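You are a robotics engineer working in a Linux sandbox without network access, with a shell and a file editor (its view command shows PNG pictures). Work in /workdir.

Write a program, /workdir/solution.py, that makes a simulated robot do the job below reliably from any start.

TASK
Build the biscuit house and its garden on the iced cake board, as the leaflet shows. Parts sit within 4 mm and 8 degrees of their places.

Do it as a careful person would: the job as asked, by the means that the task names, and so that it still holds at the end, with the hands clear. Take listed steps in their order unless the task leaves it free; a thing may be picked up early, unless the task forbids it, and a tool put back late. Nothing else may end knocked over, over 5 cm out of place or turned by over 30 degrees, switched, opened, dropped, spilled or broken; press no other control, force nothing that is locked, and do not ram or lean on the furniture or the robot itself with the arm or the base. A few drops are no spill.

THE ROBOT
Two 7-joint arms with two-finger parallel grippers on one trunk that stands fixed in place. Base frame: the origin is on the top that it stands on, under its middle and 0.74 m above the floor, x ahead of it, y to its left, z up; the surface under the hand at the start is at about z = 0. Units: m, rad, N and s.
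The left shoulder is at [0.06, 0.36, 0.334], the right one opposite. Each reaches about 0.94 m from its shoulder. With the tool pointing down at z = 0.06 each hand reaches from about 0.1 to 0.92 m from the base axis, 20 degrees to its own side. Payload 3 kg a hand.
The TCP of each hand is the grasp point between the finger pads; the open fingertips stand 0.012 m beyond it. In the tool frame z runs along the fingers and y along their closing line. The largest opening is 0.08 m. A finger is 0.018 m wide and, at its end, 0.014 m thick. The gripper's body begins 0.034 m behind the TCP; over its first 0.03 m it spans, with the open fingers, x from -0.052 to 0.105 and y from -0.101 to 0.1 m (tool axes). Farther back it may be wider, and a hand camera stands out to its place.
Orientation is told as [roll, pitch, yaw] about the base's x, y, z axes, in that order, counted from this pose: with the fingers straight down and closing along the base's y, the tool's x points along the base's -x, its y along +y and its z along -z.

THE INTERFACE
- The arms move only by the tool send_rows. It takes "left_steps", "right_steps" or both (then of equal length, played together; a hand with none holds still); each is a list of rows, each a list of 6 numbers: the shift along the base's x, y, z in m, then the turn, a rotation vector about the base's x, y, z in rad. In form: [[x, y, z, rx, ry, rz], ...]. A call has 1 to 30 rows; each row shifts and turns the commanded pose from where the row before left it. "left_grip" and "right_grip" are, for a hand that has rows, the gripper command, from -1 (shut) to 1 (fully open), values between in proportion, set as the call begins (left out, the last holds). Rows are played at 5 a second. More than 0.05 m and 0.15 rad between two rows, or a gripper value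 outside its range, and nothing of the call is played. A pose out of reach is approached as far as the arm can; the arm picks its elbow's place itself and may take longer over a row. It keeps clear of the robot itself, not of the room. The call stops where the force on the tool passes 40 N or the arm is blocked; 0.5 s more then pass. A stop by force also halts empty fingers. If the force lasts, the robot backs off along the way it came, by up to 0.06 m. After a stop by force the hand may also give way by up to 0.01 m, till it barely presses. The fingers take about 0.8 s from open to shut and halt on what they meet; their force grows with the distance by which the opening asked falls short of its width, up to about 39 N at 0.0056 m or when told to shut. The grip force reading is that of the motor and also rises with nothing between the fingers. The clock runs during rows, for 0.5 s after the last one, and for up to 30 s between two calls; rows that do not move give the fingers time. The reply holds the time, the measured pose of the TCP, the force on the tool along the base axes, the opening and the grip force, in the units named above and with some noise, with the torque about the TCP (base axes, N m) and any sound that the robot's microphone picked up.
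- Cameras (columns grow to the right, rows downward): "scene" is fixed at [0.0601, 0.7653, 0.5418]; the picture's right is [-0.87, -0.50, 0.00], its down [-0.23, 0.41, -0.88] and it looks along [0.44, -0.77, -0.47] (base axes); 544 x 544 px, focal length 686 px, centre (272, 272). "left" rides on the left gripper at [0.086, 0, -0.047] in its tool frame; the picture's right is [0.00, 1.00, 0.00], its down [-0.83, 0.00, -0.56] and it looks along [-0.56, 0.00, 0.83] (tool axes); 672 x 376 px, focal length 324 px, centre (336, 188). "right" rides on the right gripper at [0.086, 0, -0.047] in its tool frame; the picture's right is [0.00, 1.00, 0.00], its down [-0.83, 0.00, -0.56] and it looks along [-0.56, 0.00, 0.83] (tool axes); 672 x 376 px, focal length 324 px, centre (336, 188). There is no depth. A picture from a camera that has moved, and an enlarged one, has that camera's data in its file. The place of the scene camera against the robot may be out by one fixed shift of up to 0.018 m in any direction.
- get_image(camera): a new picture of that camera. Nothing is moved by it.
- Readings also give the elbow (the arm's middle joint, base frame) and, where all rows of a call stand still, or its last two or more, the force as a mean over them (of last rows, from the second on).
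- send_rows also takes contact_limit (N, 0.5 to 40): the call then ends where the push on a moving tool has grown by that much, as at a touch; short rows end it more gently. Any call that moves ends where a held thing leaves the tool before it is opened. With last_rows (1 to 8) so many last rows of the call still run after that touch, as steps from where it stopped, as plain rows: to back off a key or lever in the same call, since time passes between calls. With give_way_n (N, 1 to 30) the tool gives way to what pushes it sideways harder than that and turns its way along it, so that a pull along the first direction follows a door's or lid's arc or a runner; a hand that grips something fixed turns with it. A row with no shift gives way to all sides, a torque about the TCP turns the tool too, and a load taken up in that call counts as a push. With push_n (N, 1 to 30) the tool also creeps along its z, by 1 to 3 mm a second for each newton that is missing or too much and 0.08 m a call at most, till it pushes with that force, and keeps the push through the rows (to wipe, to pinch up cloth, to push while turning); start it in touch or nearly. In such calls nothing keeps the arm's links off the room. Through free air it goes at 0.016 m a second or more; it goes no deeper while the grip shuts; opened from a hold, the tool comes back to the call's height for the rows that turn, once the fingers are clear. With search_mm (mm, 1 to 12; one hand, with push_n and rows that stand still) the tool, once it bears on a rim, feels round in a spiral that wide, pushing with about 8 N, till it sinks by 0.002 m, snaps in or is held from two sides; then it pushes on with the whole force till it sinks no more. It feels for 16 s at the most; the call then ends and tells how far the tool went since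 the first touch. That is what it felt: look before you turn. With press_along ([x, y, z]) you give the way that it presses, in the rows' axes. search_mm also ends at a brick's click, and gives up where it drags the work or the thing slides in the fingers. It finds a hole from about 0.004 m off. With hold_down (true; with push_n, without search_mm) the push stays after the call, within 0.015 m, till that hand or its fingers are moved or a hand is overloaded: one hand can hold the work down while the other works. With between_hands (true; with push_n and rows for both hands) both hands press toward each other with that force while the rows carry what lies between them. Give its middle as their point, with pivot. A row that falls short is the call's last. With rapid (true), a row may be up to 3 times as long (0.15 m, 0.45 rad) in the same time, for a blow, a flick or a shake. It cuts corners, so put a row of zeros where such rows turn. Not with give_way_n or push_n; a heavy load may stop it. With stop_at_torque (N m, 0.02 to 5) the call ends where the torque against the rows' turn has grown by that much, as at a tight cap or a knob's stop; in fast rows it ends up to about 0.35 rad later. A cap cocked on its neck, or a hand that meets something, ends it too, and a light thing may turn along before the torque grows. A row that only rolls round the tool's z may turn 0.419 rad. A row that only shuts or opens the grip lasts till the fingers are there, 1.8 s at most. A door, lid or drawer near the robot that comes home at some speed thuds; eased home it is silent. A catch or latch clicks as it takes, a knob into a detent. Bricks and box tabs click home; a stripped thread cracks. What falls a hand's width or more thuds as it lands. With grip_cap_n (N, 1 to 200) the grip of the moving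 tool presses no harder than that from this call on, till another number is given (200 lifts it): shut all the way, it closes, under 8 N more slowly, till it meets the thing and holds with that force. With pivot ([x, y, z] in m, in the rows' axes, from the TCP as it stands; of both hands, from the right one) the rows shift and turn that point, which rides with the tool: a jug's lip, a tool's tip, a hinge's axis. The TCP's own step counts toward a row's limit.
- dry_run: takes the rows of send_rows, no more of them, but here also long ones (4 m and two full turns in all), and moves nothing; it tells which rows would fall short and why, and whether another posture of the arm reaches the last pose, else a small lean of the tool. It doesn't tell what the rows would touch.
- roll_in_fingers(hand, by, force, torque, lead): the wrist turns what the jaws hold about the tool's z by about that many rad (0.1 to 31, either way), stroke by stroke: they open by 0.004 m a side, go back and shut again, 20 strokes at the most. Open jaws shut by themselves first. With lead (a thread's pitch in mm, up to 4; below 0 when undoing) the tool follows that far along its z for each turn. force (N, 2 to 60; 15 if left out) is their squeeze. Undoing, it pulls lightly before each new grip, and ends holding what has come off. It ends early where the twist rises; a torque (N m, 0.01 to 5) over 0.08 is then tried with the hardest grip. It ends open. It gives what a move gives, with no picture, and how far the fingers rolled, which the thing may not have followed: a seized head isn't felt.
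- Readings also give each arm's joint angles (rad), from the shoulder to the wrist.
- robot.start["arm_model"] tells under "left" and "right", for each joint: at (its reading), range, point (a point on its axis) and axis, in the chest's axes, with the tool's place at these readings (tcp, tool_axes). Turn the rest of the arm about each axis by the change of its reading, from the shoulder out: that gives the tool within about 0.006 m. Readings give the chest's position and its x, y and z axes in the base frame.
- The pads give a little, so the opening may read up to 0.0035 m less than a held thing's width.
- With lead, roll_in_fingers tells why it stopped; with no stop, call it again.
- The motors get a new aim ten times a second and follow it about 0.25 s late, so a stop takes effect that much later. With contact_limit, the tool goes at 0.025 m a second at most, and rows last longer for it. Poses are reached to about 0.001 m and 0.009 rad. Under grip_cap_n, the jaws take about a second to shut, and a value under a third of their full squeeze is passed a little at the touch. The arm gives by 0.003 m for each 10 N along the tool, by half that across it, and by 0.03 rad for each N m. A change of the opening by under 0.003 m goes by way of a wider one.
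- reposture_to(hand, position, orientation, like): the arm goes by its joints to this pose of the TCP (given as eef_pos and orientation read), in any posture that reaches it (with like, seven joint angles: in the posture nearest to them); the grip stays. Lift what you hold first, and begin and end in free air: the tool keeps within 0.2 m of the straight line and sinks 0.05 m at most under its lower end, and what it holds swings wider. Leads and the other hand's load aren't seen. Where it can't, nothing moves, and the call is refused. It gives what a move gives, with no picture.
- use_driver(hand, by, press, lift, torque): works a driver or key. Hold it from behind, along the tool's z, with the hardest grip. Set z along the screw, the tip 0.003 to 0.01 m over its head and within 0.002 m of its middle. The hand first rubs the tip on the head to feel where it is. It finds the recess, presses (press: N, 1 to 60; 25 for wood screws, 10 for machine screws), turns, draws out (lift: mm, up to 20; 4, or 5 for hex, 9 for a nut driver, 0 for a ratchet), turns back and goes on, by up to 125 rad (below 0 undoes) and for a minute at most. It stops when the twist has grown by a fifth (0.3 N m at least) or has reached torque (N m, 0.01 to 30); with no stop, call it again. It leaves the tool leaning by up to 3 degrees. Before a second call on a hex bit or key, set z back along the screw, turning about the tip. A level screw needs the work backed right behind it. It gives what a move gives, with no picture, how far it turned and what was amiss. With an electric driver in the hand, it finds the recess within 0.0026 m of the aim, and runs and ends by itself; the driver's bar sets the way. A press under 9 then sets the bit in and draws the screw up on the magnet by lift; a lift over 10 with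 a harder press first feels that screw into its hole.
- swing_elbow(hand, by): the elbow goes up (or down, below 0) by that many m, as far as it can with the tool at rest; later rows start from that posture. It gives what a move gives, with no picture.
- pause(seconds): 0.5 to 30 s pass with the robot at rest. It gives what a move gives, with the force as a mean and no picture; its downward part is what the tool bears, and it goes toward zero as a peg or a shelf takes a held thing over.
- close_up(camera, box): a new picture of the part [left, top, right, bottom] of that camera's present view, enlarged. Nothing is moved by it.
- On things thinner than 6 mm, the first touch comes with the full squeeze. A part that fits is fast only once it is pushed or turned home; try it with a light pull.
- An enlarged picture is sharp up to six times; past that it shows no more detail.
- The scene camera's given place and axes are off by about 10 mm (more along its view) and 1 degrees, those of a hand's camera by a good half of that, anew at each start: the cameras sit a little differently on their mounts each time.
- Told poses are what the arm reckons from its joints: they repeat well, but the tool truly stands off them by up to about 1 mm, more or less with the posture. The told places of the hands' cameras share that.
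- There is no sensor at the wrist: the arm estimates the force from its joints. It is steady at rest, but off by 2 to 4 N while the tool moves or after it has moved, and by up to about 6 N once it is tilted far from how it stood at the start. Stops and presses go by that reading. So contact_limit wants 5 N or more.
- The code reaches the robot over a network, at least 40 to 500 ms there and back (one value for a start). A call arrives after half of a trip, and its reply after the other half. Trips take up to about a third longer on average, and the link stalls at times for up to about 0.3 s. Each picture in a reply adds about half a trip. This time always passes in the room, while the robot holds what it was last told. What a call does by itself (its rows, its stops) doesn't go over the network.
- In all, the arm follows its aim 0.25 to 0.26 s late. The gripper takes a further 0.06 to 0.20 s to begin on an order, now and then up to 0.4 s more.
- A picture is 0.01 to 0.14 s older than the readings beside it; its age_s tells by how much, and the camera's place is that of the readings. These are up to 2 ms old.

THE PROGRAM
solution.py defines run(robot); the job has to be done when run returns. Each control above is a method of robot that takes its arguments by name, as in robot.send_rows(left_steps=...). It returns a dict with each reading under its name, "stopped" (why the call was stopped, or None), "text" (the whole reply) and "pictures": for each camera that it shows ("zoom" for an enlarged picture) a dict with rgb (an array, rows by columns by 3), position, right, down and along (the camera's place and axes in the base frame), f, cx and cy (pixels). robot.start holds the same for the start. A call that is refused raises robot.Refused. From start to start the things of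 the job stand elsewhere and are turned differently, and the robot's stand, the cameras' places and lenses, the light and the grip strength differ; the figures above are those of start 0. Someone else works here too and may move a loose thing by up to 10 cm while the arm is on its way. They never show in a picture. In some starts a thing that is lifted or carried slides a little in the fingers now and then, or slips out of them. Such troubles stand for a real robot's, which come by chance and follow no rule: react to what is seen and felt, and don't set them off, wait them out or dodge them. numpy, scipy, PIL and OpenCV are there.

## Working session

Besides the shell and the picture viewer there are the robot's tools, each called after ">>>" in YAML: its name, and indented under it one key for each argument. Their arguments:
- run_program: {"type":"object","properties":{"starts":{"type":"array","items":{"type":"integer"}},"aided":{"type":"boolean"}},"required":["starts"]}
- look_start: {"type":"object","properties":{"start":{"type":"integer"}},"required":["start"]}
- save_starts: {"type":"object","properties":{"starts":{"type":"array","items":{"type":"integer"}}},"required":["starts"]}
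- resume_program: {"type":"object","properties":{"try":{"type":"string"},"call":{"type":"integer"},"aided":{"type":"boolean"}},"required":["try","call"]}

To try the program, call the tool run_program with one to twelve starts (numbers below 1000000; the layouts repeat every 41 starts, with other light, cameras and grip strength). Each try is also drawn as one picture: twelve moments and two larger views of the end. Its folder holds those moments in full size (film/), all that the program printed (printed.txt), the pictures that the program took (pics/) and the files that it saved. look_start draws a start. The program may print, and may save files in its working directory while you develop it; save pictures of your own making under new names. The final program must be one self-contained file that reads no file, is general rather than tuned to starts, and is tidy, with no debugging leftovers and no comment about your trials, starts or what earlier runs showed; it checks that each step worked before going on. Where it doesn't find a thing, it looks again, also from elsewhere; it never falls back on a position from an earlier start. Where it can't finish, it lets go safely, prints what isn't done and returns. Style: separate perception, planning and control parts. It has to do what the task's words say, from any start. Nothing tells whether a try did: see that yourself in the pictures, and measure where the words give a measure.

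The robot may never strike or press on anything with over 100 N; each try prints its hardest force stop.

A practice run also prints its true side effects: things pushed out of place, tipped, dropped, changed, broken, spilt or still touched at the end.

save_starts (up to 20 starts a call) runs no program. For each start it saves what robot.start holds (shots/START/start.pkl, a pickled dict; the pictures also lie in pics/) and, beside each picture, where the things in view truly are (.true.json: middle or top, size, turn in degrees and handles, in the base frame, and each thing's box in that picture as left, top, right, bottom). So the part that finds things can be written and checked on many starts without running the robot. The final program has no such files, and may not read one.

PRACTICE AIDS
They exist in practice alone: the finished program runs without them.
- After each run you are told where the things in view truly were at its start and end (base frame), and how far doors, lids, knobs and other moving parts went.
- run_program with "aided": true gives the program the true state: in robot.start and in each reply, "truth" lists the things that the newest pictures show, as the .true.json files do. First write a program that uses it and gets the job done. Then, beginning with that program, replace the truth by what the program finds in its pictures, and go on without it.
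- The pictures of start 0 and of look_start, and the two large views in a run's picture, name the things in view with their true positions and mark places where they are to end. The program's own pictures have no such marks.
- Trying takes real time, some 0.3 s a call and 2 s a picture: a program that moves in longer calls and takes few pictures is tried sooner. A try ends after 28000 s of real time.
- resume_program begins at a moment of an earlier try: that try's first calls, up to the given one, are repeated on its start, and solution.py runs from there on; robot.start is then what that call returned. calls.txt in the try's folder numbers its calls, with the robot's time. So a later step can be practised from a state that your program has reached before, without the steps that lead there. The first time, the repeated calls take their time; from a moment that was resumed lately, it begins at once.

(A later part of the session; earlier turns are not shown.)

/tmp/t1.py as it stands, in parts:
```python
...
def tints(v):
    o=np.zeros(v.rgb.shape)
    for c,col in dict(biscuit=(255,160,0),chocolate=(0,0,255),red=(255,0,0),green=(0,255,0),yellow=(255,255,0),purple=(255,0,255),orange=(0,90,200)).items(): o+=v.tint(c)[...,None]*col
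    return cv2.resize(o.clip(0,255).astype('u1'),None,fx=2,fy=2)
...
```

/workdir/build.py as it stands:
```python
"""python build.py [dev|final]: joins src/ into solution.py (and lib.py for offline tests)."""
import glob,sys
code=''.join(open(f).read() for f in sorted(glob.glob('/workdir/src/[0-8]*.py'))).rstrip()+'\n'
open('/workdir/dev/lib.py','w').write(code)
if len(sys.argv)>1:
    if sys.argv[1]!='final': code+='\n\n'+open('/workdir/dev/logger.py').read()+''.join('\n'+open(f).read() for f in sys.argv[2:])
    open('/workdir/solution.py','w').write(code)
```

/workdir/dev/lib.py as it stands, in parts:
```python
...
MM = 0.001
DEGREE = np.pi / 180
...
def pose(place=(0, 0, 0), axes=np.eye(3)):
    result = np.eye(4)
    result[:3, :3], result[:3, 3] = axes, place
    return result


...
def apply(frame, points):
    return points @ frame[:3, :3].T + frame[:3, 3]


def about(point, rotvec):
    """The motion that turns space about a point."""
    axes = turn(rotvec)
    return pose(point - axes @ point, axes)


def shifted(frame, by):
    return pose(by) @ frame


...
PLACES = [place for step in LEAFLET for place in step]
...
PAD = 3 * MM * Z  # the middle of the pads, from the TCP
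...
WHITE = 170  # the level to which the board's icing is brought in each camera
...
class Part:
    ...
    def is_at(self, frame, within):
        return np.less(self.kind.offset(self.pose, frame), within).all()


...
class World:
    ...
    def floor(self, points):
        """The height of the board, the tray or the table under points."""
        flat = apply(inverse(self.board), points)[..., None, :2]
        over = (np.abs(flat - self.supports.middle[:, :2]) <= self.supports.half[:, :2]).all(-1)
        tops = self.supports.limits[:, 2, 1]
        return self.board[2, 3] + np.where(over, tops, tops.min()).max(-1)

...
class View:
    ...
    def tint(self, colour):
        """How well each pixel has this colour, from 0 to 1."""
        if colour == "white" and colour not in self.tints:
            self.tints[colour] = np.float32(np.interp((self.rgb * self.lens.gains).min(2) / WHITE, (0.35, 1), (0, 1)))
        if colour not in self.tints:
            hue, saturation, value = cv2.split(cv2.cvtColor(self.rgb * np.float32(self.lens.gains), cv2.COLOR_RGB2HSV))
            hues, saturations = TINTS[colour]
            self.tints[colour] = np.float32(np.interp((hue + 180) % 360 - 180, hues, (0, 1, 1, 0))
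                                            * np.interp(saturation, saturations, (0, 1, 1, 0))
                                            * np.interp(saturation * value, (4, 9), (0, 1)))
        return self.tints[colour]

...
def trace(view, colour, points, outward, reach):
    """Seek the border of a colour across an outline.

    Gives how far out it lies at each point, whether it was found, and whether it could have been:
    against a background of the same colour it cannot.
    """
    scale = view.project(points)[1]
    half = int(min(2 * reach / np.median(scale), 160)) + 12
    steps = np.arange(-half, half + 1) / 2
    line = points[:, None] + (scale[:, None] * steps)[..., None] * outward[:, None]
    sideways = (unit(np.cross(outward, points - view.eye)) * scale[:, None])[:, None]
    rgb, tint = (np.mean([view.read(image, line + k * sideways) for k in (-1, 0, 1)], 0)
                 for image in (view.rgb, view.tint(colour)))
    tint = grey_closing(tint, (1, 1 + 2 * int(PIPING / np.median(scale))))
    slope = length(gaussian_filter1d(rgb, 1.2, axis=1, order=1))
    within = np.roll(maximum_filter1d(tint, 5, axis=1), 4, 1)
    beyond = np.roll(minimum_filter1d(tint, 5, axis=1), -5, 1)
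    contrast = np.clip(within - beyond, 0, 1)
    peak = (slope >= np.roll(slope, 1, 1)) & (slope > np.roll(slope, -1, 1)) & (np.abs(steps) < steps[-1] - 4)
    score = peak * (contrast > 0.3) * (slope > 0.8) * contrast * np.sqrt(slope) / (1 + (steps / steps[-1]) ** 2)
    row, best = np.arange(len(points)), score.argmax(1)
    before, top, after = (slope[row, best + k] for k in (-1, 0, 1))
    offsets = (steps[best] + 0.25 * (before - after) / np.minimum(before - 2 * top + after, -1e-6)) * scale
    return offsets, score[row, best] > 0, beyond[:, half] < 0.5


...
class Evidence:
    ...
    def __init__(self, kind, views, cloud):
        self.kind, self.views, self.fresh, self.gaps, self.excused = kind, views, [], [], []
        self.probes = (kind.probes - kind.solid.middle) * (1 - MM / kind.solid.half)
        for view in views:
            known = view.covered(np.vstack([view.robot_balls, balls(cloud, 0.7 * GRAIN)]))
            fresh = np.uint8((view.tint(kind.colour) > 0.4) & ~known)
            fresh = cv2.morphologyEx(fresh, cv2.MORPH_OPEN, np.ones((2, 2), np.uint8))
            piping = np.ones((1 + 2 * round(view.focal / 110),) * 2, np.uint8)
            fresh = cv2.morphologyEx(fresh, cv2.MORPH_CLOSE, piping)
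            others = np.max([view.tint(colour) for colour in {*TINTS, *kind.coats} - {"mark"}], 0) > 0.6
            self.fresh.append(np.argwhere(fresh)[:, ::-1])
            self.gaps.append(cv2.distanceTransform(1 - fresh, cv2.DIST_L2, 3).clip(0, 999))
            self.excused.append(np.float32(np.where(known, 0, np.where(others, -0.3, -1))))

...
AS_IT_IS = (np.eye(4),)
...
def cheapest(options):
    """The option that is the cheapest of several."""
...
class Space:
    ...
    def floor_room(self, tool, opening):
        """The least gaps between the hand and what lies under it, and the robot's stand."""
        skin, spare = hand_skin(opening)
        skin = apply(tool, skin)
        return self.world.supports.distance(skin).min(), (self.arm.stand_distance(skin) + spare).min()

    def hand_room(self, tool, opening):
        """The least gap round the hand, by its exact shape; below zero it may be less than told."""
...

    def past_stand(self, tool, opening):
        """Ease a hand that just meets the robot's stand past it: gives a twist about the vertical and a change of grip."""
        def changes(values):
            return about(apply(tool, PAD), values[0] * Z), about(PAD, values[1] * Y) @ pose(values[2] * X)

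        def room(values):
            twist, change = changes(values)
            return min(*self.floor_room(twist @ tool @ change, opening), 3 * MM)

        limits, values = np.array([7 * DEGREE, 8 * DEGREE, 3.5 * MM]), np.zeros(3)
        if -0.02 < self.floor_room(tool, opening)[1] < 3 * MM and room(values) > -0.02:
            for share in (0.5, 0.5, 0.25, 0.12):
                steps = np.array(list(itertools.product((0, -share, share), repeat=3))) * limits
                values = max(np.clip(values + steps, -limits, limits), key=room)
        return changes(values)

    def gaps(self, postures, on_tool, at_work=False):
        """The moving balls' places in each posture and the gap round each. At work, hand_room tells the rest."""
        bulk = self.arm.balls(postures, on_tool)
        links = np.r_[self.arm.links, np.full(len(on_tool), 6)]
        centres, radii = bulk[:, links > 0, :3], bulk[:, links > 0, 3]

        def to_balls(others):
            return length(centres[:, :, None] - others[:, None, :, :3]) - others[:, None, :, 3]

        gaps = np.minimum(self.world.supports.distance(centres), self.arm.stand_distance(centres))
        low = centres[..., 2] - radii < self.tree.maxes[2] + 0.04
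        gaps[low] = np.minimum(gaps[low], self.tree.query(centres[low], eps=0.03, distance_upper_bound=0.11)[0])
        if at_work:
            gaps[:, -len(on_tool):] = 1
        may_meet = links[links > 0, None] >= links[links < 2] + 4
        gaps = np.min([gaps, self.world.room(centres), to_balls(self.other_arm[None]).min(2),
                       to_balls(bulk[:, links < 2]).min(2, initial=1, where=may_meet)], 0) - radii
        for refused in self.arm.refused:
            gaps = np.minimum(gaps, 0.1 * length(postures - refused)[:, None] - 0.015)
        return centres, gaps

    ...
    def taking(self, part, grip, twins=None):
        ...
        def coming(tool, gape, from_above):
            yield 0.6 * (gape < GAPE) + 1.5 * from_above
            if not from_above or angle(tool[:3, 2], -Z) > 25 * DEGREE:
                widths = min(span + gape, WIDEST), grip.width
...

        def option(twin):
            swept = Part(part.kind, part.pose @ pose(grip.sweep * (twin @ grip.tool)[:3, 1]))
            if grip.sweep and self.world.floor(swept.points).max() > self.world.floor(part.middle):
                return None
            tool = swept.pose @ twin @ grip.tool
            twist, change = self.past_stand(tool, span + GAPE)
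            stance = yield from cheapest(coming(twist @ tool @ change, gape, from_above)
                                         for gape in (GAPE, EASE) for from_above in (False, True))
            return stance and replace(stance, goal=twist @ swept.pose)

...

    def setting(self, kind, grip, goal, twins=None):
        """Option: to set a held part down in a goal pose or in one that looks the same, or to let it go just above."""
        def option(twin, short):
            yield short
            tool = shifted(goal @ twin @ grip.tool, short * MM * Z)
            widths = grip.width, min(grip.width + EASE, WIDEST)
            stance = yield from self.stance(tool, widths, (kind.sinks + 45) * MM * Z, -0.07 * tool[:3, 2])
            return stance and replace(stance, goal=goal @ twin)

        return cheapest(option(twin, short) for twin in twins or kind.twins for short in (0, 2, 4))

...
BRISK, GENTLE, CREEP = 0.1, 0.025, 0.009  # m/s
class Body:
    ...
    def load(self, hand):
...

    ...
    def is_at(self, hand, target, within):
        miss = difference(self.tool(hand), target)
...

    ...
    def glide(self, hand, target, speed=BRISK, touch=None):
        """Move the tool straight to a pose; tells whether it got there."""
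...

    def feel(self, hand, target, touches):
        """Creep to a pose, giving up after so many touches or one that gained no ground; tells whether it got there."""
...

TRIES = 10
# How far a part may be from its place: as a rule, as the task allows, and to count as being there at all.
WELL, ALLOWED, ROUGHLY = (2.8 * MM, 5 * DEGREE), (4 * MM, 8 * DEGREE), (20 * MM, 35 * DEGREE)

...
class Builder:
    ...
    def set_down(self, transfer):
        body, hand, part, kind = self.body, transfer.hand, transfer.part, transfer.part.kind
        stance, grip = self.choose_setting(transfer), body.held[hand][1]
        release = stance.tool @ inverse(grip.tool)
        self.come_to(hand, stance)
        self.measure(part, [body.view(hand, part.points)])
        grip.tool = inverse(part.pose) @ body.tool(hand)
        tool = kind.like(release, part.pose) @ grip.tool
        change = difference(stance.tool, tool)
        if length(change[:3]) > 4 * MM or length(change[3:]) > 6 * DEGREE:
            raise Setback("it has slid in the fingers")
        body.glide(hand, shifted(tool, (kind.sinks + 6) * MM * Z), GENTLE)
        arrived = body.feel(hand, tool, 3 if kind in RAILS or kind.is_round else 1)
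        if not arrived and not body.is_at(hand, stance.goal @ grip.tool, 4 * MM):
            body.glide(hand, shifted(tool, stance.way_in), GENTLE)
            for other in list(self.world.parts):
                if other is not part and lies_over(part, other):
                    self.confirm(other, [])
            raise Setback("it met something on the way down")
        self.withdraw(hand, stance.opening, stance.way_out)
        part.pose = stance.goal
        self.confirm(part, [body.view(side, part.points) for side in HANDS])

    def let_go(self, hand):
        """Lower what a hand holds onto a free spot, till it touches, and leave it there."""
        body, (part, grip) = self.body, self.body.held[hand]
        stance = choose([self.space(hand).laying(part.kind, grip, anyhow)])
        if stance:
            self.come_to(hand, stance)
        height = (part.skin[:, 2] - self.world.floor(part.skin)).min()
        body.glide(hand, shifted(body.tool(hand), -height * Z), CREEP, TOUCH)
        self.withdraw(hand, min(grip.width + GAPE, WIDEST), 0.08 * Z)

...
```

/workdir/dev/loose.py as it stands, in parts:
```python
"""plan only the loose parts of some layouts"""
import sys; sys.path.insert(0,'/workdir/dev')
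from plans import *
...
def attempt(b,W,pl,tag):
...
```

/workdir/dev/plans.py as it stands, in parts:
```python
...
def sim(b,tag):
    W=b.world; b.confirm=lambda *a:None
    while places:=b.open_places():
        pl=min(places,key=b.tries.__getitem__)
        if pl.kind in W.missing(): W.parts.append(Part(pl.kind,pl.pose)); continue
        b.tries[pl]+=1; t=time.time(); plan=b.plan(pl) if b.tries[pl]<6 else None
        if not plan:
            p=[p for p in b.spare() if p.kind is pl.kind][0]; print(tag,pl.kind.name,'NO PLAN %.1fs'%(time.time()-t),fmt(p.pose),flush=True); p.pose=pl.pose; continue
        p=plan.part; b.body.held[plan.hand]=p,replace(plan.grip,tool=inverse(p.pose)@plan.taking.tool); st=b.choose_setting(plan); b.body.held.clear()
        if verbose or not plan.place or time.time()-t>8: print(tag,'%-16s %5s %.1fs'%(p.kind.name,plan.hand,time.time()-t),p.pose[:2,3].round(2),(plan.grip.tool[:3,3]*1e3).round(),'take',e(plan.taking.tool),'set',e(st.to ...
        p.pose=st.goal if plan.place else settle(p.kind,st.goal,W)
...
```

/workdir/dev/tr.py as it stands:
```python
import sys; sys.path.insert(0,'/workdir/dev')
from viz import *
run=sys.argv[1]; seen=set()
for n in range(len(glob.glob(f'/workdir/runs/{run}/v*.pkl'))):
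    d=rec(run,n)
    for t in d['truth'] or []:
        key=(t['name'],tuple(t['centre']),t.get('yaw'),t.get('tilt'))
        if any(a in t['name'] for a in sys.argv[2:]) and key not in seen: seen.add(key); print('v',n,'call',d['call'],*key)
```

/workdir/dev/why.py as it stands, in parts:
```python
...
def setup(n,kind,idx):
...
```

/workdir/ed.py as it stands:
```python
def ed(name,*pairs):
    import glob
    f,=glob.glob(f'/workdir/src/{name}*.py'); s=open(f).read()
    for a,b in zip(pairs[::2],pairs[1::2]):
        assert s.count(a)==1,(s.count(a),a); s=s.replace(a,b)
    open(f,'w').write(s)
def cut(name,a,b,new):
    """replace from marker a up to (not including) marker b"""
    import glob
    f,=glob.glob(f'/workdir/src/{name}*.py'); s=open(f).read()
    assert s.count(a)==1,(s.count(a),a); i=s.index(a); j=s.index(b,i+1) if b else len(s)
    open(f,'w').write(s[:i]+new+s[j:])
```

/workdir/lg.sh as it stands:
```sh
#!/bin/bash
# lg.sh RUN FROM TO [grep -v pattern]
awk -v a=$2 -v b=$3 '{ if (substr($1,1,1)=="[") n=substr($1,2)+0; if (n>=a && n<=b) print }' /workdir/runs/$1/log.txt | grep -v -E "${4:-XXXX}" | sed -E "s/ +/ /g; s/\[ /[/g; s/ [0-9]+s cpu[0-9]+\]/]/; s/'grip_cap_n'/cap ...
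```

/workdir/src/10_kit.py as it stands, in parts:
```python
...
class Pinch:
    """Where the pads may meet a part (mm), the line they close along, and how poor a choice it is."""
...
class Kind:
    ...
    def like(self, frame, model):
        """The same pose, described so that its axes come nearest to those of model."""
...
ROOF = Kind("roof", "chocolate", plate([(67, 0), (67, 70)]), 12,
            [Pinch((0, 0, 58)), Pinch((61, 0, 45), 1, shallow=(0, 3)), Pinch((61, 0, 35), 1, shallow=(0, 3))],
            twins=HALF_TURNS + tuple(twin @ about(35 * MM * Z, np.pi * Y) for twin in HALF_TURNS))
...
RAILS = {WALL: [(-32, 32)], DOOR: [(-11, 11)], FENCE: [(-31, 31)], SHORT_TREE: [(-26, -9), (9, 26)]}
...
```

>>> run_program:
  starts: [4,6,8,9,10,12,13,15,17,18]
  aided: true

```text
start 4: the simulator could not run this start; take another

start 6: the simulator could not run this start; take another

start 8: the simulator could not run this start; take another

start 9: the program ran to its end; ended at 1112 s after 565 calls; force stops 0; side effects: none; picture: runs/020_start9/film.png
truly, at the start (base frame, m): biscuit wall middle [0.24, 0.185, 0.039], turned -90.0 degrees; biscuit roof middle [0.332, 0.185, 0.045], turned -90.0 degrees; biscuit gable middle [0.424, 0.185, 0.06], turned -90.0 degrees; biscuit fence middle [0.36, -0.34, 0.027], turned -90.0 degrees; short tree half middle [0.415, -0.34, 0.034], turned -90.0 degrees; tall tree half middle [0.47, -0.34, 0.048], turned -90.0 degrees; biscuit wall middle [0.286, 0.185, 0.039], turned -90.0 degrees; biscuit roof middle [0.378, 0.185, 0.045], turned -90.0 degrees; biscuit gable middle [0.47, 0.185, 0.06], turned -90.0 degrees; biscuit fence middle [0.36, -0.445, 0.027], turned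 -90.0 degrees; short tree half middle [0.415, -0.445, 0.034], turned -90.0 degrees; tall tree half middle [0.47, -0.445, 0.048], turned -90.0 degrees; biscuit door middle [0.305, -0.34, 0.032], turned -90.0 degrees; biscuit chimney middle [0.252, -0.384, 0.031], turned 50.0 degrees; yellow gumdrop middle [0.518, -0.456, 0.01], turned -104.0 degrees; purple gumdrop middle [0.245, -0.539, 0.01], turned 157.0 degrees
truly, at the end (base frame, m): biscuit wall middle [0.39, -0.085, 0.052], turned 179.0 degrees; biscuit roof middle [0.389, -0.014, 0.102], turned -1.0 degrees; biscuit gable middle [0.433, -0.045, 0.073], turned -90.0 degrees; biscuit fence middle [0.36, -0.34, 0.027], turned -90.0 degrees; short tree half middle [0.415, -0.34, 0.034], turned -90.0 degrees; tall tree half middle [0.47, -0.34, 0.048], turned -90.0 degrees; biscuit wall middle [0.39, -0.004, 0.052], turned 180.0 degrees; biscuit roof middle [0.175, 0.086, 0.035], turned 90.0 degrees; biscuit gable middle [0.346, -0.043, 0.073], turned -91.0 degrees; biscuit fence middle [0.36, -0.445, 0.027], turned -90.0 degrees; short tree half middle [0.415, -0.445, 0.034], turned -90.0 degrees; tall tree half middle [0.47, -0.445, 0.048], turned -90.0 degrees; biscuit door middle [0.326, -0.045, 0.045], turned 90.0 degrees; biscuit chimney middle [0.252, -0.384, 0.031], turned 50.0 degrees; yellow gumdrop middle [0.518, -0.456, 0.01], turned -104.0 degrees; purple gumdrop middle [0.245, -0.539, 0.01], turned 157.0 degrees
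At the roof: it met something on the way down.
At the roof: it met something on the way down.
At the roof: it met something on the way down.
At the roof: it met something on the way down.
At the roof: it met something on the way down.
At the roof: it met something on the way down.
At the roof: it met something on the way down.
At the roof: it met something on the way down.
At the roof: it met something on the way down.
At the roof: it met something on the way down.
Stopped: too many tries have failed.
Not in its place: roof, chimney, short tree half, short tree half, tall tree half, tall tree half, fence, fence, orange gumdrop, purple gumdrop, yellow gumdrop.
calls 541 views 154 clock 1112.0 cpu 208

start 10: the simulator could not run this start; take another

start 12: the simulator could not run this start; take another

start 13: the program ran to its end; ended at 1202 s after 575 calls; force stops 0; side effects: none; picture: runs/020_start13/film.png
truly, at the start (base frame, m): biscuit wall middle [0.24, 0.185, 0.039], turned -90.0 degrees; biscuit roof middle [0.332, 0.185, 0.045], turned -90.0 degrees; biscuit gable middle [0.424, 0.185, 0.06], turned -90.0 degrees; biscuit fence middle [0.36, -0.34, 0.027], turned -90.0 degrees; short tree half middle [0.415, -0.34, 0.034], turned -90.0 degrees; tall tree half middle [0.47, -0.34, 0.048], turned -90.0 degrees; biscuit wall middle [0.286, 0.185, 0.039], turned -90.0 degrees; biscuit roof middle [0.378, 0.185, 0.045], turned -90.0 degrees; biscuit gable middle [0.47, 0.185, 0.06], turned -90.0 degrees; biscuit fence middle [0.36, -0.445, 0.027], turned -90.0 degrees; short tree half middle [0.415, -0.445, 0.034], turned -90.0 degrees; tall tree half middle [0.47, -0.445, 0.048], turned -90.0 degrees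; biscuit door middle [0.305, -0.34, 0.032], turned -90.0 degrees; biscuit chimney middle [0.166, -0.236, 0.021], turned 68.0 degrees; purple gumdrop middle [0.169, -0.134, 0.01], turned -99.0 degrees; biscuit house leaflet middle [0.62, 0.085, 0.133], turned -90.0 degrees
truly, at the end (base frame, m): biscuit wall middle [0.39, -0.005, 0.052], turned 180.0 degrees; biscuit roof middle [0.389, -0.015, 0.101], turned 180.0 degrees; biscuit gable middle [0.435, -0.045, 0.073], turned -90.0 degrees; biscuit fence middle [0.258, 0.01, 0.04], turned -90.0 degrees; short tree half middle [0.351, -0.22, 0.047], turned -89.0 degrees; tall tree half middle [0.351, -0.22, 0.061], turned 180.0 degrees; biscuit wall middle [0.39, -0.085, 0.052], turned 179.0 degrees; biscuit roof middle [0.39, -0.075, 0.102], turned 0.0 degrees; biscuit gable middle [0.347, -0.045, 0.073], turned -90.0 degrees; biscuit fence middle [0.257, -0.1, 0.04], turned 89.0 degrees; short tree half middle [0.424, -0.17, 0.047], turned -90.0 degrees; tall tree half middle [0.423, -0.17, 0.061], turned -180.0 degrees; biscuit door middle [0.326, -0.045, 0.045], turned 90.0 degrees; biscuit chimney middle [0.39, -0.045, 0.138], turned 90.0 degrees; yellow gumdrop middle [0.32, -0.144, 0.033], turned 67.0 degrees; purple gumdrop middle [0.27, -0.183, 0.033], turned -94.0 degrees
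The house and its garden are built.
calls 538 views 138 clock 1201.5 cpu 144

start 15: the simulator could not run this start; take another

start 17: the program did not end by itself; ended at 101 s after 58 calls; force stops 0; side effects: none; picture: runs/020_start17/film.png
truly, at the start (base frame, m): biscuit wall middle [0.24, 0.085, 0.039], turned -90.0 degrees; biscuit roof middle [0.332, 0.085, 0.045], turned -90.0 degrees; biscuit gable middle [0.424, 0.085, 0.06], turned -90.0 degrees; biscuit fence middle [0.36, -0.44, 0.027], turned -90.0 degrees; short tree half middle [0.415, -0.44, 0.034], turned -90.0 degrees; tall tree half middle [0.47, -0.44, 0.048], turned -90.0 degrees; biscuit wall middle [0.286, 0.085, 0.039], turned -90.0 degrees; biscuit roof middle [0.378, 0.085, 0.045], turned -90.0 degrees; biscuit gable middle [0.47, 0.085, 0.06], turned -90.0 degrees; biscuit fence middle [0.36, -0.545, 0.027], turned -90.0 degrees; short tree half middle [0.415, -0.545, 0.034], turned -90.0 degrees; tall tree half middle [0.47, -0.545, 0.048], turned -90.0 degrees; biscuit door middle [0.305, -0.44, 0.032], turned -90.0 degrees; biscuit chimney middle [0.323, -0.581, 0.031], turned -46.0 degrees; purple gumdrop middle [0.201, -0.499, 0.01], turned -7.0 degrees; orange gumdrop middle [0.348, -0.641, 0.01], turned 93.0 degrees
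truly, at the end (base frame, m): biscuit wall middle [0.24, 0.085, 0.039], turned -90.0 degrees; biscuit roof middle [0.332, 0.085, 0.045], turned -90.0 degrees; biscuit gable middle [0.424, 0.085, 0.06], turned -90.0 degrees; biscuit fence middle [0.36, -0.44, 0.027], turned -90.0 degrees; short tree half middle [0.415, -0.44, 0.034], turned -90.0 degrees; tall tree half middle [0.47, -0.44, 0.048], turned -90.0 degrees; biscuit wall middle [0.286, 0.085, 0.039], turned -90.0 degrees; biscuit roof middle [0.378, 0.085, 0.045], turned -90.0 degrees; biscuit gable middle [0.47, 0.085, 0.06], turned -90.0 degrees; biscuit fence middle [0.36, -0.545, 0.027], turned -90.0 degrees; short tree half middle [0.415, -0.545, 0.034], turned -90.0 degrees; tall tree half middle [0.47, -0.545, 0.048], turned -90.0 degrees; biscuit door middle [0.305, -0.44, 0.032], turned -90.0 degrees; biscuit chimney middle [0.323, -0.581, 0.031], turned -46.0 degrees; purple gumdrop middle [0.201, -0.499, 0.01], turned -7.0 degrees; orange gumdrop middle [0.348, -0.641, 0.01], turned 93.0 degrees

start 18: the program ran to its end; ended at 1399 s after 659 calls; force stops 0; side effects: none; picture: runs/020_start18/film.png
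truly, at the start (base frame, m): biscuit wall middle [0.24, 0.285, 0.039], turned -90.0 degrees; biscuit roof middle [0.332, 0.285, 0.045], turned -90.0 degrees; biscuit gable middle [0.424, 0.285, 0.06], turned -90.0 degrees; biscuit fence middle [0.36, -0.24, 0.027], turned -90.0 degrees; short tree half middle [0.415, -0.24, 0.034], turned -90.0 degrees; tall tree half middle [0.47, -0.24, 0.048], turned -90.0 degrees; biscuit wall middle [0.286, 0.285, 0.039], turned -90.0 degrees; biscuit roof middle [0.378, 0.285, 0.045], turned -90.0 degrees; biscuit gable middle [0.47, 0.285, 0.06], turned -90.0 degrees; biscuit fence middle [0.36, -0.345, 0.027], turned -90.0 degrees; short tree half middle [0.415, -0.345, 0.034], turned -90.0 degrees; tall tree half middle [0.47, -0.345, 0.048], turned -90.0 degrees; biscuit door middle [0.305, -0.24, 0.032], turned -90.0 degrees; biscuit chimney middle [0.555, -0.202, 0.021], turned 81.0 degrees; purple gumdrop middle [0.566, -0.313, 0.01], turned -44.0 degrees; biscuit house leaflet middle [0.62, 0.185, 0.133], turned -90.0 degrees
truly, at the end (base frame, m): biscuit wall middle [0.39, 0.095, 0.052], turned 179.0 degrees; biscuit roof middle [0.39, 0.025, 0.101], turned 0.0 degrees; biscuit gable middle [0.435, 0.055, 0.073], turned 90.0 degrees; biscuit fence middle [0.257, 0.109, 0.04], turned -89.0 degrees; short tree half middle [0.423, -0.069, 0.047], turned -90.0 degrees; tall tree half middle [0.423, -0.07, 0.061], turned 0.0 degrees; biscuit wall middle [0.39, 0.015, 0.052], turned 179.0 degrees; biscuit roof middle [0.39, 0.085, 0.101], turned -180.0 degrees; biscuit gable middle [0.346, 0.055, 0.073], turned -90.0 degrees; biscuit fence middle [0.257, 0.001, 0.04], turned 90.0 degrees; short tree half middle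 [0.35, -0.121, 0.047], turned -89.0 degrees; tall tree half middle [0.35, -0.12, 0.061], turned 180.0 degrees; biscuit door middle [0.326, 0.055, 0.045], turned 90.0 degrees; biscuit chimney middle [0.39, 0.055, 0.138], turned 90.0 degrees; yellow gumdrop middle [0.32, -0.045, 0.033], turned -36.0 degrees; purple gumdrop middle [0.269, -0.084, 0.033], turned 42.0 degrees
The house and its garden are built.
calls 618 views 149 clock 1398.7 cpu 170
```

```bash
cd /workdir; df -h /workdir /tmp | tail -2; free -m; du -sh runs; cat /tmp/pl1.txt /tmp/pl2.txt | cut -c1-130 | awk 'length>14' | head -50; cat runs/020_start17/printed.txt; tail -2 runs/020_start17/log.txt | cut -c1-200
```

```text
/dev/vda        252G  4.6G   77G   6% /
/dev/vda        252G  4.6G   77G   6% /
               total        used        free      shared  buff/cache   available
Mem:            3984         336        3599          13         278        3648
Swap:              0           0           0
3.0G	runs
1 yellow gumdrop    left 11.8s [ 0.18 -0.38] [-5.  0. 18.] take [  0. -30. 170.] set [  0. -30. 180.] 
7 yellow gumdrop   right 9.6s [ 0.56 -0.24] [10.  0. 12.] take [  0. -21.   8.] set [ -0.  45. -45.] 
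11 orange gumdrop    left 20.4s [ 0.19 -0.34] [-2.  7.  3.] take [   0.  -23. -175.] set [ -0. -15. -90.] ASIDE [ 0.362 -0.012  0.
11 orange gumdrop   right 23.2s [ 0.36 -0.01] [-6.  7. 14.] take [  0.  45. 165.] set [  0. -30. 180.] ASIDE [ 0.178 -0.009  0.007
14 purple gumdrop   right 174.1s [ 0.35 -0.45] [-3.  8. 15.] take [   0.   45. -150.] set [  0. -30. 180.] ASIDE [0.178 0.19  0.00
17 purple gumdrop   right 10.1s [ 0.2 -0.5] [ 0.  0. 19.] take [   0.   -4. -176.] set [  0.  -4. -79.] 
19 purple gumdrop   right 10.6s [ 0.2  -0.51] [-3.  0. 19.] take [ 0. -7. -4.] set [ -0.  -7. -72.] 
21 purple gumdrop   right 15.2s [ 0.17 -0.53] [8. 0. 9.] take [  0.   2. -10.] set [ 0. 45. 90.] 
22 yellow gumdrop    left 11.5s [ 0.17 -0.29] [-5.  0. 18.] take [   0.  -30. -132.] set [  0. -30. 180.] 
26 yellow gumdrop NO PLAN 14.8s [ 468.  -415.     0.5] [0. 0. 5.]
28 orange gumdrop   right 14.6s [ 0.14 -0.53] [ 5.  0. 18.] take [  0.  30. -78.] set [ 0. 30. 45.] 
28 yellow gumdrop   right 10.2s [ 0.39 -0.66] [10.  0. 12.] take [  0. -21. -62.] set [ 0. 45. 90.] 
28 yellow gumdrop   right 11.2s [ 0.36 -0.01] [-5.  0. 18.] take [  -7.   -1. -103.] set [  0. -30. -90.] 
28 yellow gumdrop NO PLAN 0.0s [ 184.1 -205.8    1.2] [   2.    -7.  -153.6]
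31 yellow gumdrop   right 8.1s [ 0.33 -0.52] [-5.  0. 18.] take [  0. -30.  95.] set [  0. -30.  -0.] 
35 purple gumdrop   right 194.9s [ 0.39 -0.45] [ 6.  7. 13.] take [  0.  45. -15.] set [  0. -30. 180.] ASIDE [0.177 0.177 0.008] 
35 purple gumdrop   right 18.4s [0.18 0.18] [10.  0.  9.] take [ -8.  -0. -76.] set [ -0.  45. -45.] 
37 purple gumdrop    left 13.7s [ 0.18 -0.23] [-7.  0.  2.] take [  0.  42. -20.] set [  0. -30. 180.] 
37 purple gumdrop    left 10.5s [ 0.27 -0.2 ] [10.  0.  9.] take [ -7. -18.  -0.] set [-0. 45. 45.] 
37 purple gumdrop   right 8.4s [0.36 0.19] [ 7.  0. 16.] take [-11.   1.  56.] set [   0.   45. -165.] 
38 purple gumdrop   right 10.9s [ 0.43 -0.47] [-9.  0. 14.] take [-0. 36. 92.] set [  0. -30. 180.] 
39 purple gumdrop    left 29.4s [ 0.36 -0.42] [-1. -2. 19.] take [  0. -15. -90.] set [  0. -15. 180.] ASIDE [ 0.185 -0.095 -0.   
39 yellow gumdrop   right 9.6s [ 0.56 -0.26] [10.  0. 12.] take [  0. -21.   4.] set [ -0.  45. -45.] 
[58 100s cpu10] track tall tree half [23, 25, 26, 24, 19, 20] [ 470.7 -439.8    9.3] [-0.5 -0.1 89.8] sup 0.85 n 481 rough 0.29 doubt 0.47 moved [-0.  -0.3 -0.8] [-0.5 -0.1 -0.1]
[58 100s cpu10] track tall tree half [23, 26, 25, 24, 21, 20] [ 470.4 -545.4    8.7] [-0.1 -0.1 90.3] sup 0.78 n 396 rough 0.42 doubt 0.66 moved [-0.6 -0.1 -1.4] [-0.1 -0.1  0.3]
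```

```bash
cd /workdir && grep -E '!! adv|>> advance' runs/020_start9/log.txt | head -12 | cut -c1-80; python dev/tr.py 020_start9 roof gable wall | cut -c1-100 | head -40
```

```text
[67 109s cpu72] >> advance wall 2
[88 154s cpu73] >> advance wall 1
[109 200s cpu74] >> advance gable 2
[130 252s cpu77] >> advance gable 1
[151 302s cpu78] >> advance door 1
[175 356s cpu81] >> advance roof 2
[197 406s cpu84] >> advance roof 1
[253 522s cpu102] !! advance it met something on the way down
[253 522s cpu102] >> advance roof 1
[292 604s cpu120] !! advance it met something on the way down
[292 604s cpu120] >> advance roof 1
[332 686s cpu138] !! advance it met something on the way down
v 0 call 2 biscuit wall (0.24, 0.185, 0.039) -90.0 0
v 0 call 2 biscuit roof (0.332, 0.185, 0.045) -90.0 0
v 0 call 2 biscuit gable (0.424, 0.185, 0.06) -90.0 0
v 0 call 2 biscuit wall (0.286, 0.185, 0.039) -90.0 0
v 0 call 2 biscuit roof (0.378, 0.185, 0.045) -90.0 0
v 0 call 2 biscuit gable (0.47, 0.185, 0.06) -90.0 0
v 28 call 79 biscuit wall (0.389, -0.083, 0.108) 180.0 0
v 30 call 87 biscuit wall (0.391, -0.084, 0.052) -180.0 0
v 33 call 101 biscuit wall (0.389, -0.003, 0.108) -179.0 0
v 34 call 103 biscuit wall (0.389, -0.004, 0.108) -179.0 0
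v 35 call 108 biscuit wall (0.39, -0.004, 0.052) -180.0 0
v 38 call 121 biscuit gable (0.434, -0.044, 0.177) -90.0 0
v 40 call 129 biscuit wall (0.39, -0.084, 0.052) 180.0 0
v 40 call 129 biscuit gable (0.434, -0.045, 0.073) -90.0 0
v 40 call 129 biscuit wall (0.39, -0.005, 0.052) -180.0 0
v 43 call 141 biscuit gable (0.346, -0.043, 0.177) -90.0 0
v 45 call 150 biscuit gable (0.433, -0.045, 0.073) -90.0 0
v 45 call 150 biscuit gable (0.346, -0.045, 0.073) -90.0 0
v 54 call 188 biscuit roof (0.39, -0.014, 0.158) 0.0 50
v 56 call 196 biscuit roof (0.39, -0.015, 0.102) 0.0 50
v 59 call 216 biscuit roof (0.39, -0.075, 0.159) 0.0 50
v 61 call 224 biscuit roof (0.39, -0.014, 0.102) -1.0 50
v 61 call 224 biscuit gable (0.346, -0.044, 0.073) -91.0 0
v 62 call 227 biscuit roof (0.389, -0.075, 0.159) 0.0 50
v 63 call 230 biscuit roof (0.389, -0.076, 0.159) 0.0 50
v 74 call 264 biscuit roof (0.389, -0.075, 0.158) 0.0 50
v 83 call 289 biscuit roof (0.389, -0.076, 0.158) 0.0 50
v 87 call 304 biscuit wall (0.39, -0.004, 0.052) 180.0 0
v 87 call 304 biscuit roof (0.39, -0.075, 0.158) 0.0 51
v 88 call 307 biscuit roof (0.389, -0.076, 0.158) 0.0 51
v 89 call 310 biscuit roof (0.39, -0.076, 0.158) 0.0 51
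v 98 call 336 biscuit roof (0.391, -0.075, 0.159) 0.0 51
v 113 call 383 biscuit roof (0.389, -0.014, 0.102) -1.0 50
v 113 call 383 biscuit gable (0.346, -0.043, 0.073) -91.0 0
v 120 call 405 biscuit roof (0.389, -0.075, 0.158) 0.0 51
v 126 call 423 biscuit wall (0.39, -0.085, 0.052) 179.0 0
v 126 call 423 biscuit roof (0.389, -0.074, 0.16) 0.0 51
v 137 call 463 biscuit roof (0.332, 0.185, 0.103) -90.0 1
v 139 call 472 biscuit roof (0.332, 0.185, 0.103) -90.0 0
v 141 call 481 biscuit roof (0.332, 0.185, 0.102) -90.0 1
```

```bash
cd /workdir; (dmesg 2>/dev/null | grep -i -E 'oom|killed' | tail -8 | cut -c1-200); ls runs | grep 020; ./lg.sh 020_start9 186 232 "repost|view" 180
```

```text
020_start10
020_start12
020_start13
020_start15
020_start17
020_start18
020_start4
020_start6
020_start8
020_start9
[191] track roof [54, 55] [390.1 13.9 135.4] [-50. 0.3 -179.9] sup 0.97 n 254 rough 0.10 doubt 0.81 moved [-0.1 0.7 0.4] [0.2 0.2 0.2]
[192] rows left 8 [0.3 -0.9 -38.8 0.8 5.1 -2.2] -> [0.3884, -0.0354, 0.1358] [0.874, 0.0, -0.002] F [-0.1, -1.5, -2.0] w 0.0059 14.0 
[193] rows left 11 [0.3 0.3 -18.1 0.8 3.2 -2.1] {lim: 7} -> [0.3888, -0.0355, 0.1186] [0.874, 0.007, -0.002] F [0.4, -1.5, 0.0] w 0.0059 13.9 
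[194] rows left 4 [0. 0. 0. 0. 0. 0.] {cap: 15, 'left_grip': -0.68} -> [0.3888, -0.0356, 0.1185] [0.874, 0.007, -0.002] F [0.7, -1.5, 0.1] w 0.0129 0.0 
[195] rows left 15 [-0.1 -53.6 45. 0. 0. 0. ] -> [0.3885, -0.0895, 0.1629] [0.874, 0.007, -0.002] F [0.2, -0.1, -2.3] w 0.0129 0.1 
[197] track roof [56, 57] [390. 13.1 78.2] [-50. -0. 179.7] sup 0.98 n 369 rough 0.13 doubt 0.69 moved [0.3 0.3 -0.2] [-0. 0.2 -0.2]
[197] >> advance roof 1
[197] >> take left [378.7 185.6 9.8] [-0.1 0. 90. ] grip [63. 0. 33.] tool [-0. 45. 90.] q [0.1 0.2 0. 2.7 1.5 0.8 0.2]
[198] rows left 4 [0. 0. 0. 0. 0. 0.] {cap: 15, 'left_grip': -0.45} -> [0.3885, -0.0894, 0.163] [0.874, 0.007, -0.002] F [0.2, -0.5, -2.2] w 0.0218 0.1 
[198] >> come_to left [378.6 248.7 46.8] [-0. 45. 90.] goal [378.7 185.6 9.8] [-0.1 0. 90. ]
[206] rows left 6 [0.2 -18.3 -18.4 0.5 3.3 -3.7] -> [0.3787, 0.276, 0.0747] [0.003, 0.787, 1.574] F [1.5, 1.8, -0.6] w 0.0218 0.2 
[207] rows left 22 [0.3 -27.5 -28.1 2.3 -5.1 -3.2] {lim: 7} -> [0.3782, 0.2475, 0.0452] [-0.004, 0.78, 1.56] F [0.9, 0.2, 0.4] w 0.0218 0.0 
[208] rows left 9 [0. 0. 0. 0. 0. 0.] {cap: 15, 'left_grip': -1.0} -> [0.3783, 0.2476, 0.0452] [-0.005, 0.782, 1.56] F [0.7, 0.2, 0.4] w 0.0059 12.7 
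[209] rows left 13 [0.4 0.8 61.3 -3. 0.6 5. ] -> [0.3788, 0.2484, 0.1069] [-0.005, 0.78, 1.559] F [0.3, 0.3, -2.6] w 0.0059 12.3 
[209] >> come_to left [327.9 -74.5 102. ] [59. 27. -143.] goal [390.2 -101.5 78.6] [50. 0. 180.]
[218] track roof [59, 60] [390.4 -100.8 135.8] [49.7 0.1 179.9] sup 0.98 n 295 rough 0.05 doubt 1.02 moved [0.4 0.3 -0.4] [-0.4 -0.2 -0.4]
[219] rows left 8 [-0.2 -0.7 -39.3 -4.9 1.1 1.1] -> [0.3274, -0.0749, 0.1195] [1.035, 0.471, -2.492] F [0.8, -1.4, -0.5] w 0.0059 13.2 
[220] rows left 10 [-0. -0.2 -17.7 -5. 1.2 1.2] {lim: 7} -> [0.3285, -0.0752, 0.1183] [1.038, 0.475, -2.491] F [0.2, -1.5, -0.6] w 0.0059 12.6 TOUCH row 4
[221] rows left 9 [-1.1 0. 40.5 -5.3 6.1 1.6] -> [0.327, -0.0749, 0.1589] [1.036, 0.46, -2.491] F [0.2, -1.0, -3.3] w 0.0059 12.7 
[227] track wall [61, 62] [390.3 -83.7 22.4] [-0.6 -0.1 -0.2] sup 1.00 n 205 rough 0.07 doubt 0.93 moved [-0.6 0.6 -0.2] [-0.2 0. -0.3]
```

```bash
cd /workdir && cat > /tmp/e.py <<'E'
from ed import *
ed('30','''        """How well each pixel has this colour, from 0 to 1."""
        if colour == "white" and colour not in self.tints:
            self.tints[colour] = np.float32(np.interp((self.rgb * self.lens.gains).min(2) / WHITE, (0.35, 1), (0, 1)))
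''','''        """How well each pixel has this colour, in per cent."""
        if colour == "white" and colour not in self.tints:
            self.tints[colour] = np.uint8(np.interp((self.rgb * self.lens.gains).min(2) / WHITE, (0.35, 1), (0, 100)))
''','''            self.tints[colour] = np.float32(np.interp((hue + 180) % 360 - 180, hues, (0, 1, 1, 0))
                                            * np.interp(saturation, saturations, (0, 1, 1, 0))
                                            * np.interp(saturation * value, (4, 9), (0, 1)))
''','''            self.tints[colour] = np.uint8(np.interp((hue + 180) % 360 - 180, hues, (0, 100, 100, 0))
                                          * np.interp(saturation, saturations, (0, 1, 1, 0))
                                          * np.interp(saturation * value, (4, 9), (0, 1)))
''','grey_closing(tint, ','grey_closing(tint / 100, ','view.tint(kind.colour) > 0.4','view.tint(kind.colour) > 40',
'- {"mark"}], 0) > 0.6','- {"mark"}], 0) > 60',
'self.gaps.append(cv2.distanceTransform(1 - fresh, cv2.DIST_L2, 3).clip(0, 999))','self.gaps.append(np.float16(cv2.distanceTransform(1 - fresh, cv2.DIST_L2, 3).clip(0, 999)))',
'self.excused.append(np.float32(','self.excused.append(np.float16(')
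ed('10','Pinch((61, 0, 45), 1, shallow=(0, 3)), Pinch((61, 0, 35), 1, shallow=(0, 3))','Pinch((63, 0, 45), 1, shallow=(0, 2)), Pinch((63, 0, 35), 1, shallow=(0, 2))')
cut('40','    def past_stand(','    def gaps(','''    def ease(self, tool, opening):
        """More room for a hand that is nearly clear: a twist about the vertical and a change of grip, or None."""
        def changes(values):
            return about(apply(tool, PAD), values[0] * Z), about(PAD, values[1] * Y) @ pose(values[2] * X)

        def room(values):
            twist, change = changes(values)
            return min(self.hand_room(twist @ tool @ change, opening), 4 * MM)

        limits, values = np.array([7 * DEGREE, 8 * DEGREE, 3.5 * MM]), np.zeros(3)
        if not (-0.02 if self.floor_room(tool, opening)[1] < 0 else -3 * MM) < room(values) < 2.5 * MM:
            return None
        for share in (0.6, 0.4, 0.15):
            steps = np.array(list(itertools.product((0, -share, share), repeat=3))) * limits
            values = max(np.clip(values + steps, -limits, limits), key=room)
        return changes(values)

''')
cut('40','''        def option(twin):
            swept''','    def setting(','''        def option(twin, eased):
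            yield 0.5 * eased
            swept = Part(part.kind, part.pose @ pose(grip.sweep * (twin @ grip.tool)[:3, 1]))
            if grip.sweep and self.world.floor(swept.points).max() > self.world.floor(part.middle):
                return None
            tool = swept.pose @ twin @ grip.tool
            if changes := self.ease(tool, span + GAPE) if eased else 2 * AS_IT_IS:
                twist, change = changes
                stance = yield from cheapest(coming(twist @ tool @ change, gape, from_above)
                                             for gape in (GAPE, EASE) for from_above in (False, True))
                return stance and replace(stance, goal=twist @ swept.pose)

        return cheapest(option(twin, eased) for twin in twins or part.kind.twins for eased in {False, not part.stands})

''')
ed('60','''        body.glide(hand, shifted(tool, (kind.sinks + 6) * MM * Z), GENTLE)
        arrived = body.feel(hand, tool, 3 if kind in RAILS or kind.is_round else 1)
        if not arrived and not body.is_at(hand, stance.goal @ grip.tool, 4 * MM):
''','''        if not self.seat(hand, tool, kind.like(stance.goal, part.pose) @ grip.tool):
''','''    def let_go(self''','''    def seat(self, hand, tool, deepest):
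        """Lower a held part till the hand is at tool, or touches down near deepest; if it is hindered, try beside it."""
        body, part = self.body, self.body.load(hand)
        height = (part.kind.sinks + 6) * MM
        for nudge in np.array(NUDGES) * MM @ part.pose[:3, :2].T * (1, 1, 0):
            body.glide(hand, shifted(tool, nudge + height * Z), GENTLE)
            arrived = body.feel(hand, shifted(tool, nudge), 3 if part.kind in RAILS or part.kind.is_round else 1)
            if arrived or (body.tool(hand) - deepest)[2, 3] < 3.5 * MM:
                return True
            height = (body.tool(hand) - tool)[2, 3] + 5 * MM
        return False

    def let_go(self''','''TRIES = 10
''','''TRIES = 10
NUDGES = [(0, 0), (0, 1.2), (0, -1.2), (1.5, 0), (-1.5, 0)]  # mm along and across a part that does not go in at once
''')
E
python - < /tmp/e.py && python build.py && sed -i 's/tool=inverse(p.pose)@plan.taking.tool/tool=inverse(plan.taking.goal)@plan.taking.tool/' dev/plans.py && (timeout 550 python dev/plans.py 26 28 14 1 > /tmp/pl1.txt 2>&1 & timeout 550 python dev/plans.py 35 11 37 39 > /tmp/pl2.txt 2>&1; wait); cat /tmp/pl1.txt /tmp/pl2.txt | cut -c1-150
```

```text
28 orange gumdrop   right 17.8s [ 0.14 -0.53] [ 5.  0. 18.] take [  0.  30. -78.] set [ 0. 30. 45.] 
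28 purple gumdrop   right 9.7s [ 0.26 -0.62] [ 0.  0. 19.] take [  0.   0. -85.] set [   0.    0. -150.] 
28 yellow gumdrop   right 16.0s [ 0.39 -0.66] [10.  0. 12.] take [  0. -21. -62.] set [ 0. 45. 90.] 
28 yellow gumdrop   right 21.4s [ 0.36 -0.01] [-5.  0. 18.] take [  -7.   -1. -103.] set [  0. -30. -90.] 
14 purple gumdrop   right 21.5s [ 0.35 -0.45] [ 6.  0. 11.] take [  0. -13.  59.] set [  0.  45. -45.] 
1 yellow gumdrop    left 17.4s [ 0.18 -0.38] [-5.  0. 18.] take [  0. -30. 169.] set [  0. -30. 180.] 
35 purple gumdrop   right 392.1s [ 0.39 -0.45] [ 6.  7. 13.] take [  0.  45. -15.] set [  0. -30. 180.] ASIDE [0.177 0.177 0.008] tilt 57
35 purple gumdrop   right 25.7s [0.18 0.18] [10.  0.  9.] take [ -8.  -0. -77.] set [ -0.  45. -45.] 
11 orange gumdrop    left 27.5s [ 0.19 -0.34] [-2.  7.  3.] take [   0.  -21. -173.] set [  0. -15. -90.] ASIDE [ 0.362 -0.011  0.024] tilt 125
```

```bash
cd /workdir && cat > /tmp/t4.py <<'E'
import sys; sys.path.insert(0,'/workdir/dev')
from loose import *
import cProfile,pstats,signal
n=int(sys.argv[1]); k=globals()[sys.argv[2]]; idx=[q for q,_ in PLACES].index(k); b,W,p=setup(n,k,idx); print(fmt(p.pose))
def h(*a): raise KeyboardInterrupt
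signal.signal(signal.SIGALRM,h); signal.alarm(int(sys.argv[3]))
pr=cProfile.Profile(); pr.enable()
try: attempt(b,W,W.places[idx],'x')
except KeyboardInterrupt: pass
pr.disable(); st=pstats.Stats(pr).stats
for (f,l,nm),(cc,nc,tt,ct,_) in sorted(st.items(),key=lambda x:-x[1][3]):
    if 'lib.py' in f and ct>2: print(nm,l,nc,'%.0f'%ct,end=' | ')
E
python /tmp/t4.py 35 PURPLE 200 > /tmp/a.txt & python /tmp/t4.py 11 ORANGE 200; wait; echo; cat /tmp/a.txt
```

```text
[ 194.5 -342.7   13.9] [ 122.    0. -146.]
x 147s l [   0.  -21. -173.] [-5.  6.  2.] room [4. 4.] ASIDE ora; r [  0. -10.  64.] [ 2. 10. 14.] room [  4. 155.] ASIDE ora; l [ -0. -15. -59.] [-0.  3. 19.] room [  5. 261.]
choose 1124 14 146 | cheapest 1108 273389 146 | plan 1915 3 146 | regrip 1371 73533 118 | option 1297 239489 117 | hand_room 1207 223807 101 | plan_removal 1462 2 92 | ease 1217 25150 73 | room 1222 131422 69 | stance 1255 206222 66 | distance 196 1004954 65 | plan_transfer 1439 5 54 | coming 1291 271639 42 | floor_room 1201 248960 38 | direct 1444 5 27 | transfer 1322 5950 27 | option 1313 90367 26 | stand_distance 481 250005 25 | room 629 224852 21 | approach 518 3266 14 | postures 546 883 8 | gaps 1234 1045 7 | length 86 968575 6 | <genexpr> 1272 3081 5 | changes 1219 132734 5 | angle 94 216990 4 | turn_vector 48 46974 4 | pose 52 1116948 4 | apply 67 627149 3 | about 71 265470 3 | shifted 77 651580 3 | __init__ 191 55268 3 | unit 90 434101 3 | motions 487 48027 3 | leaning 1354 6668 2 | 
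[ 393.5 -447.2    9.5] [96.  0. 22.]
plan_transfer 1439 2 349 | choose 1124 4 209 | plan 1915 1 200 | cheapest 1108 143082 200 | stance 1255 128615 188 | regrip 1371 16734 182 | option 1313 125019 174 | leaning 1354 5035 159 | on_spot 1348 57255 159 | approach 518 22568 90 | hand_room 1207 123117 60 | gaps 1234 7429 38 | postures 546 4237 38 | <genexpr> 1272 22287 35 | distance 196 613762 33 | option 1297 74059 24 | turn_vector 48 300239 23 | floor_room 1201 131253 20 | direct 1444 2 18 | transfer 1322 3414 18 | variants 552 3473 17 | motions 487 307649 16 | coming 1291 83651 16 | stand_distance 481 138682 15 | room 629 130545 13 | to_balls 1240 14856 10 | ease 1217 8136 8 | length 86 540362 7 | room 1222 17451 7 | _strain 536 289313 6 | joints 505 277648 4 | __init__ 191 75322 3 | shifted 77 457047 2 | balls 510 7433 2 | fingers 433 75315 2 | angle 94 101214 2 | 
```

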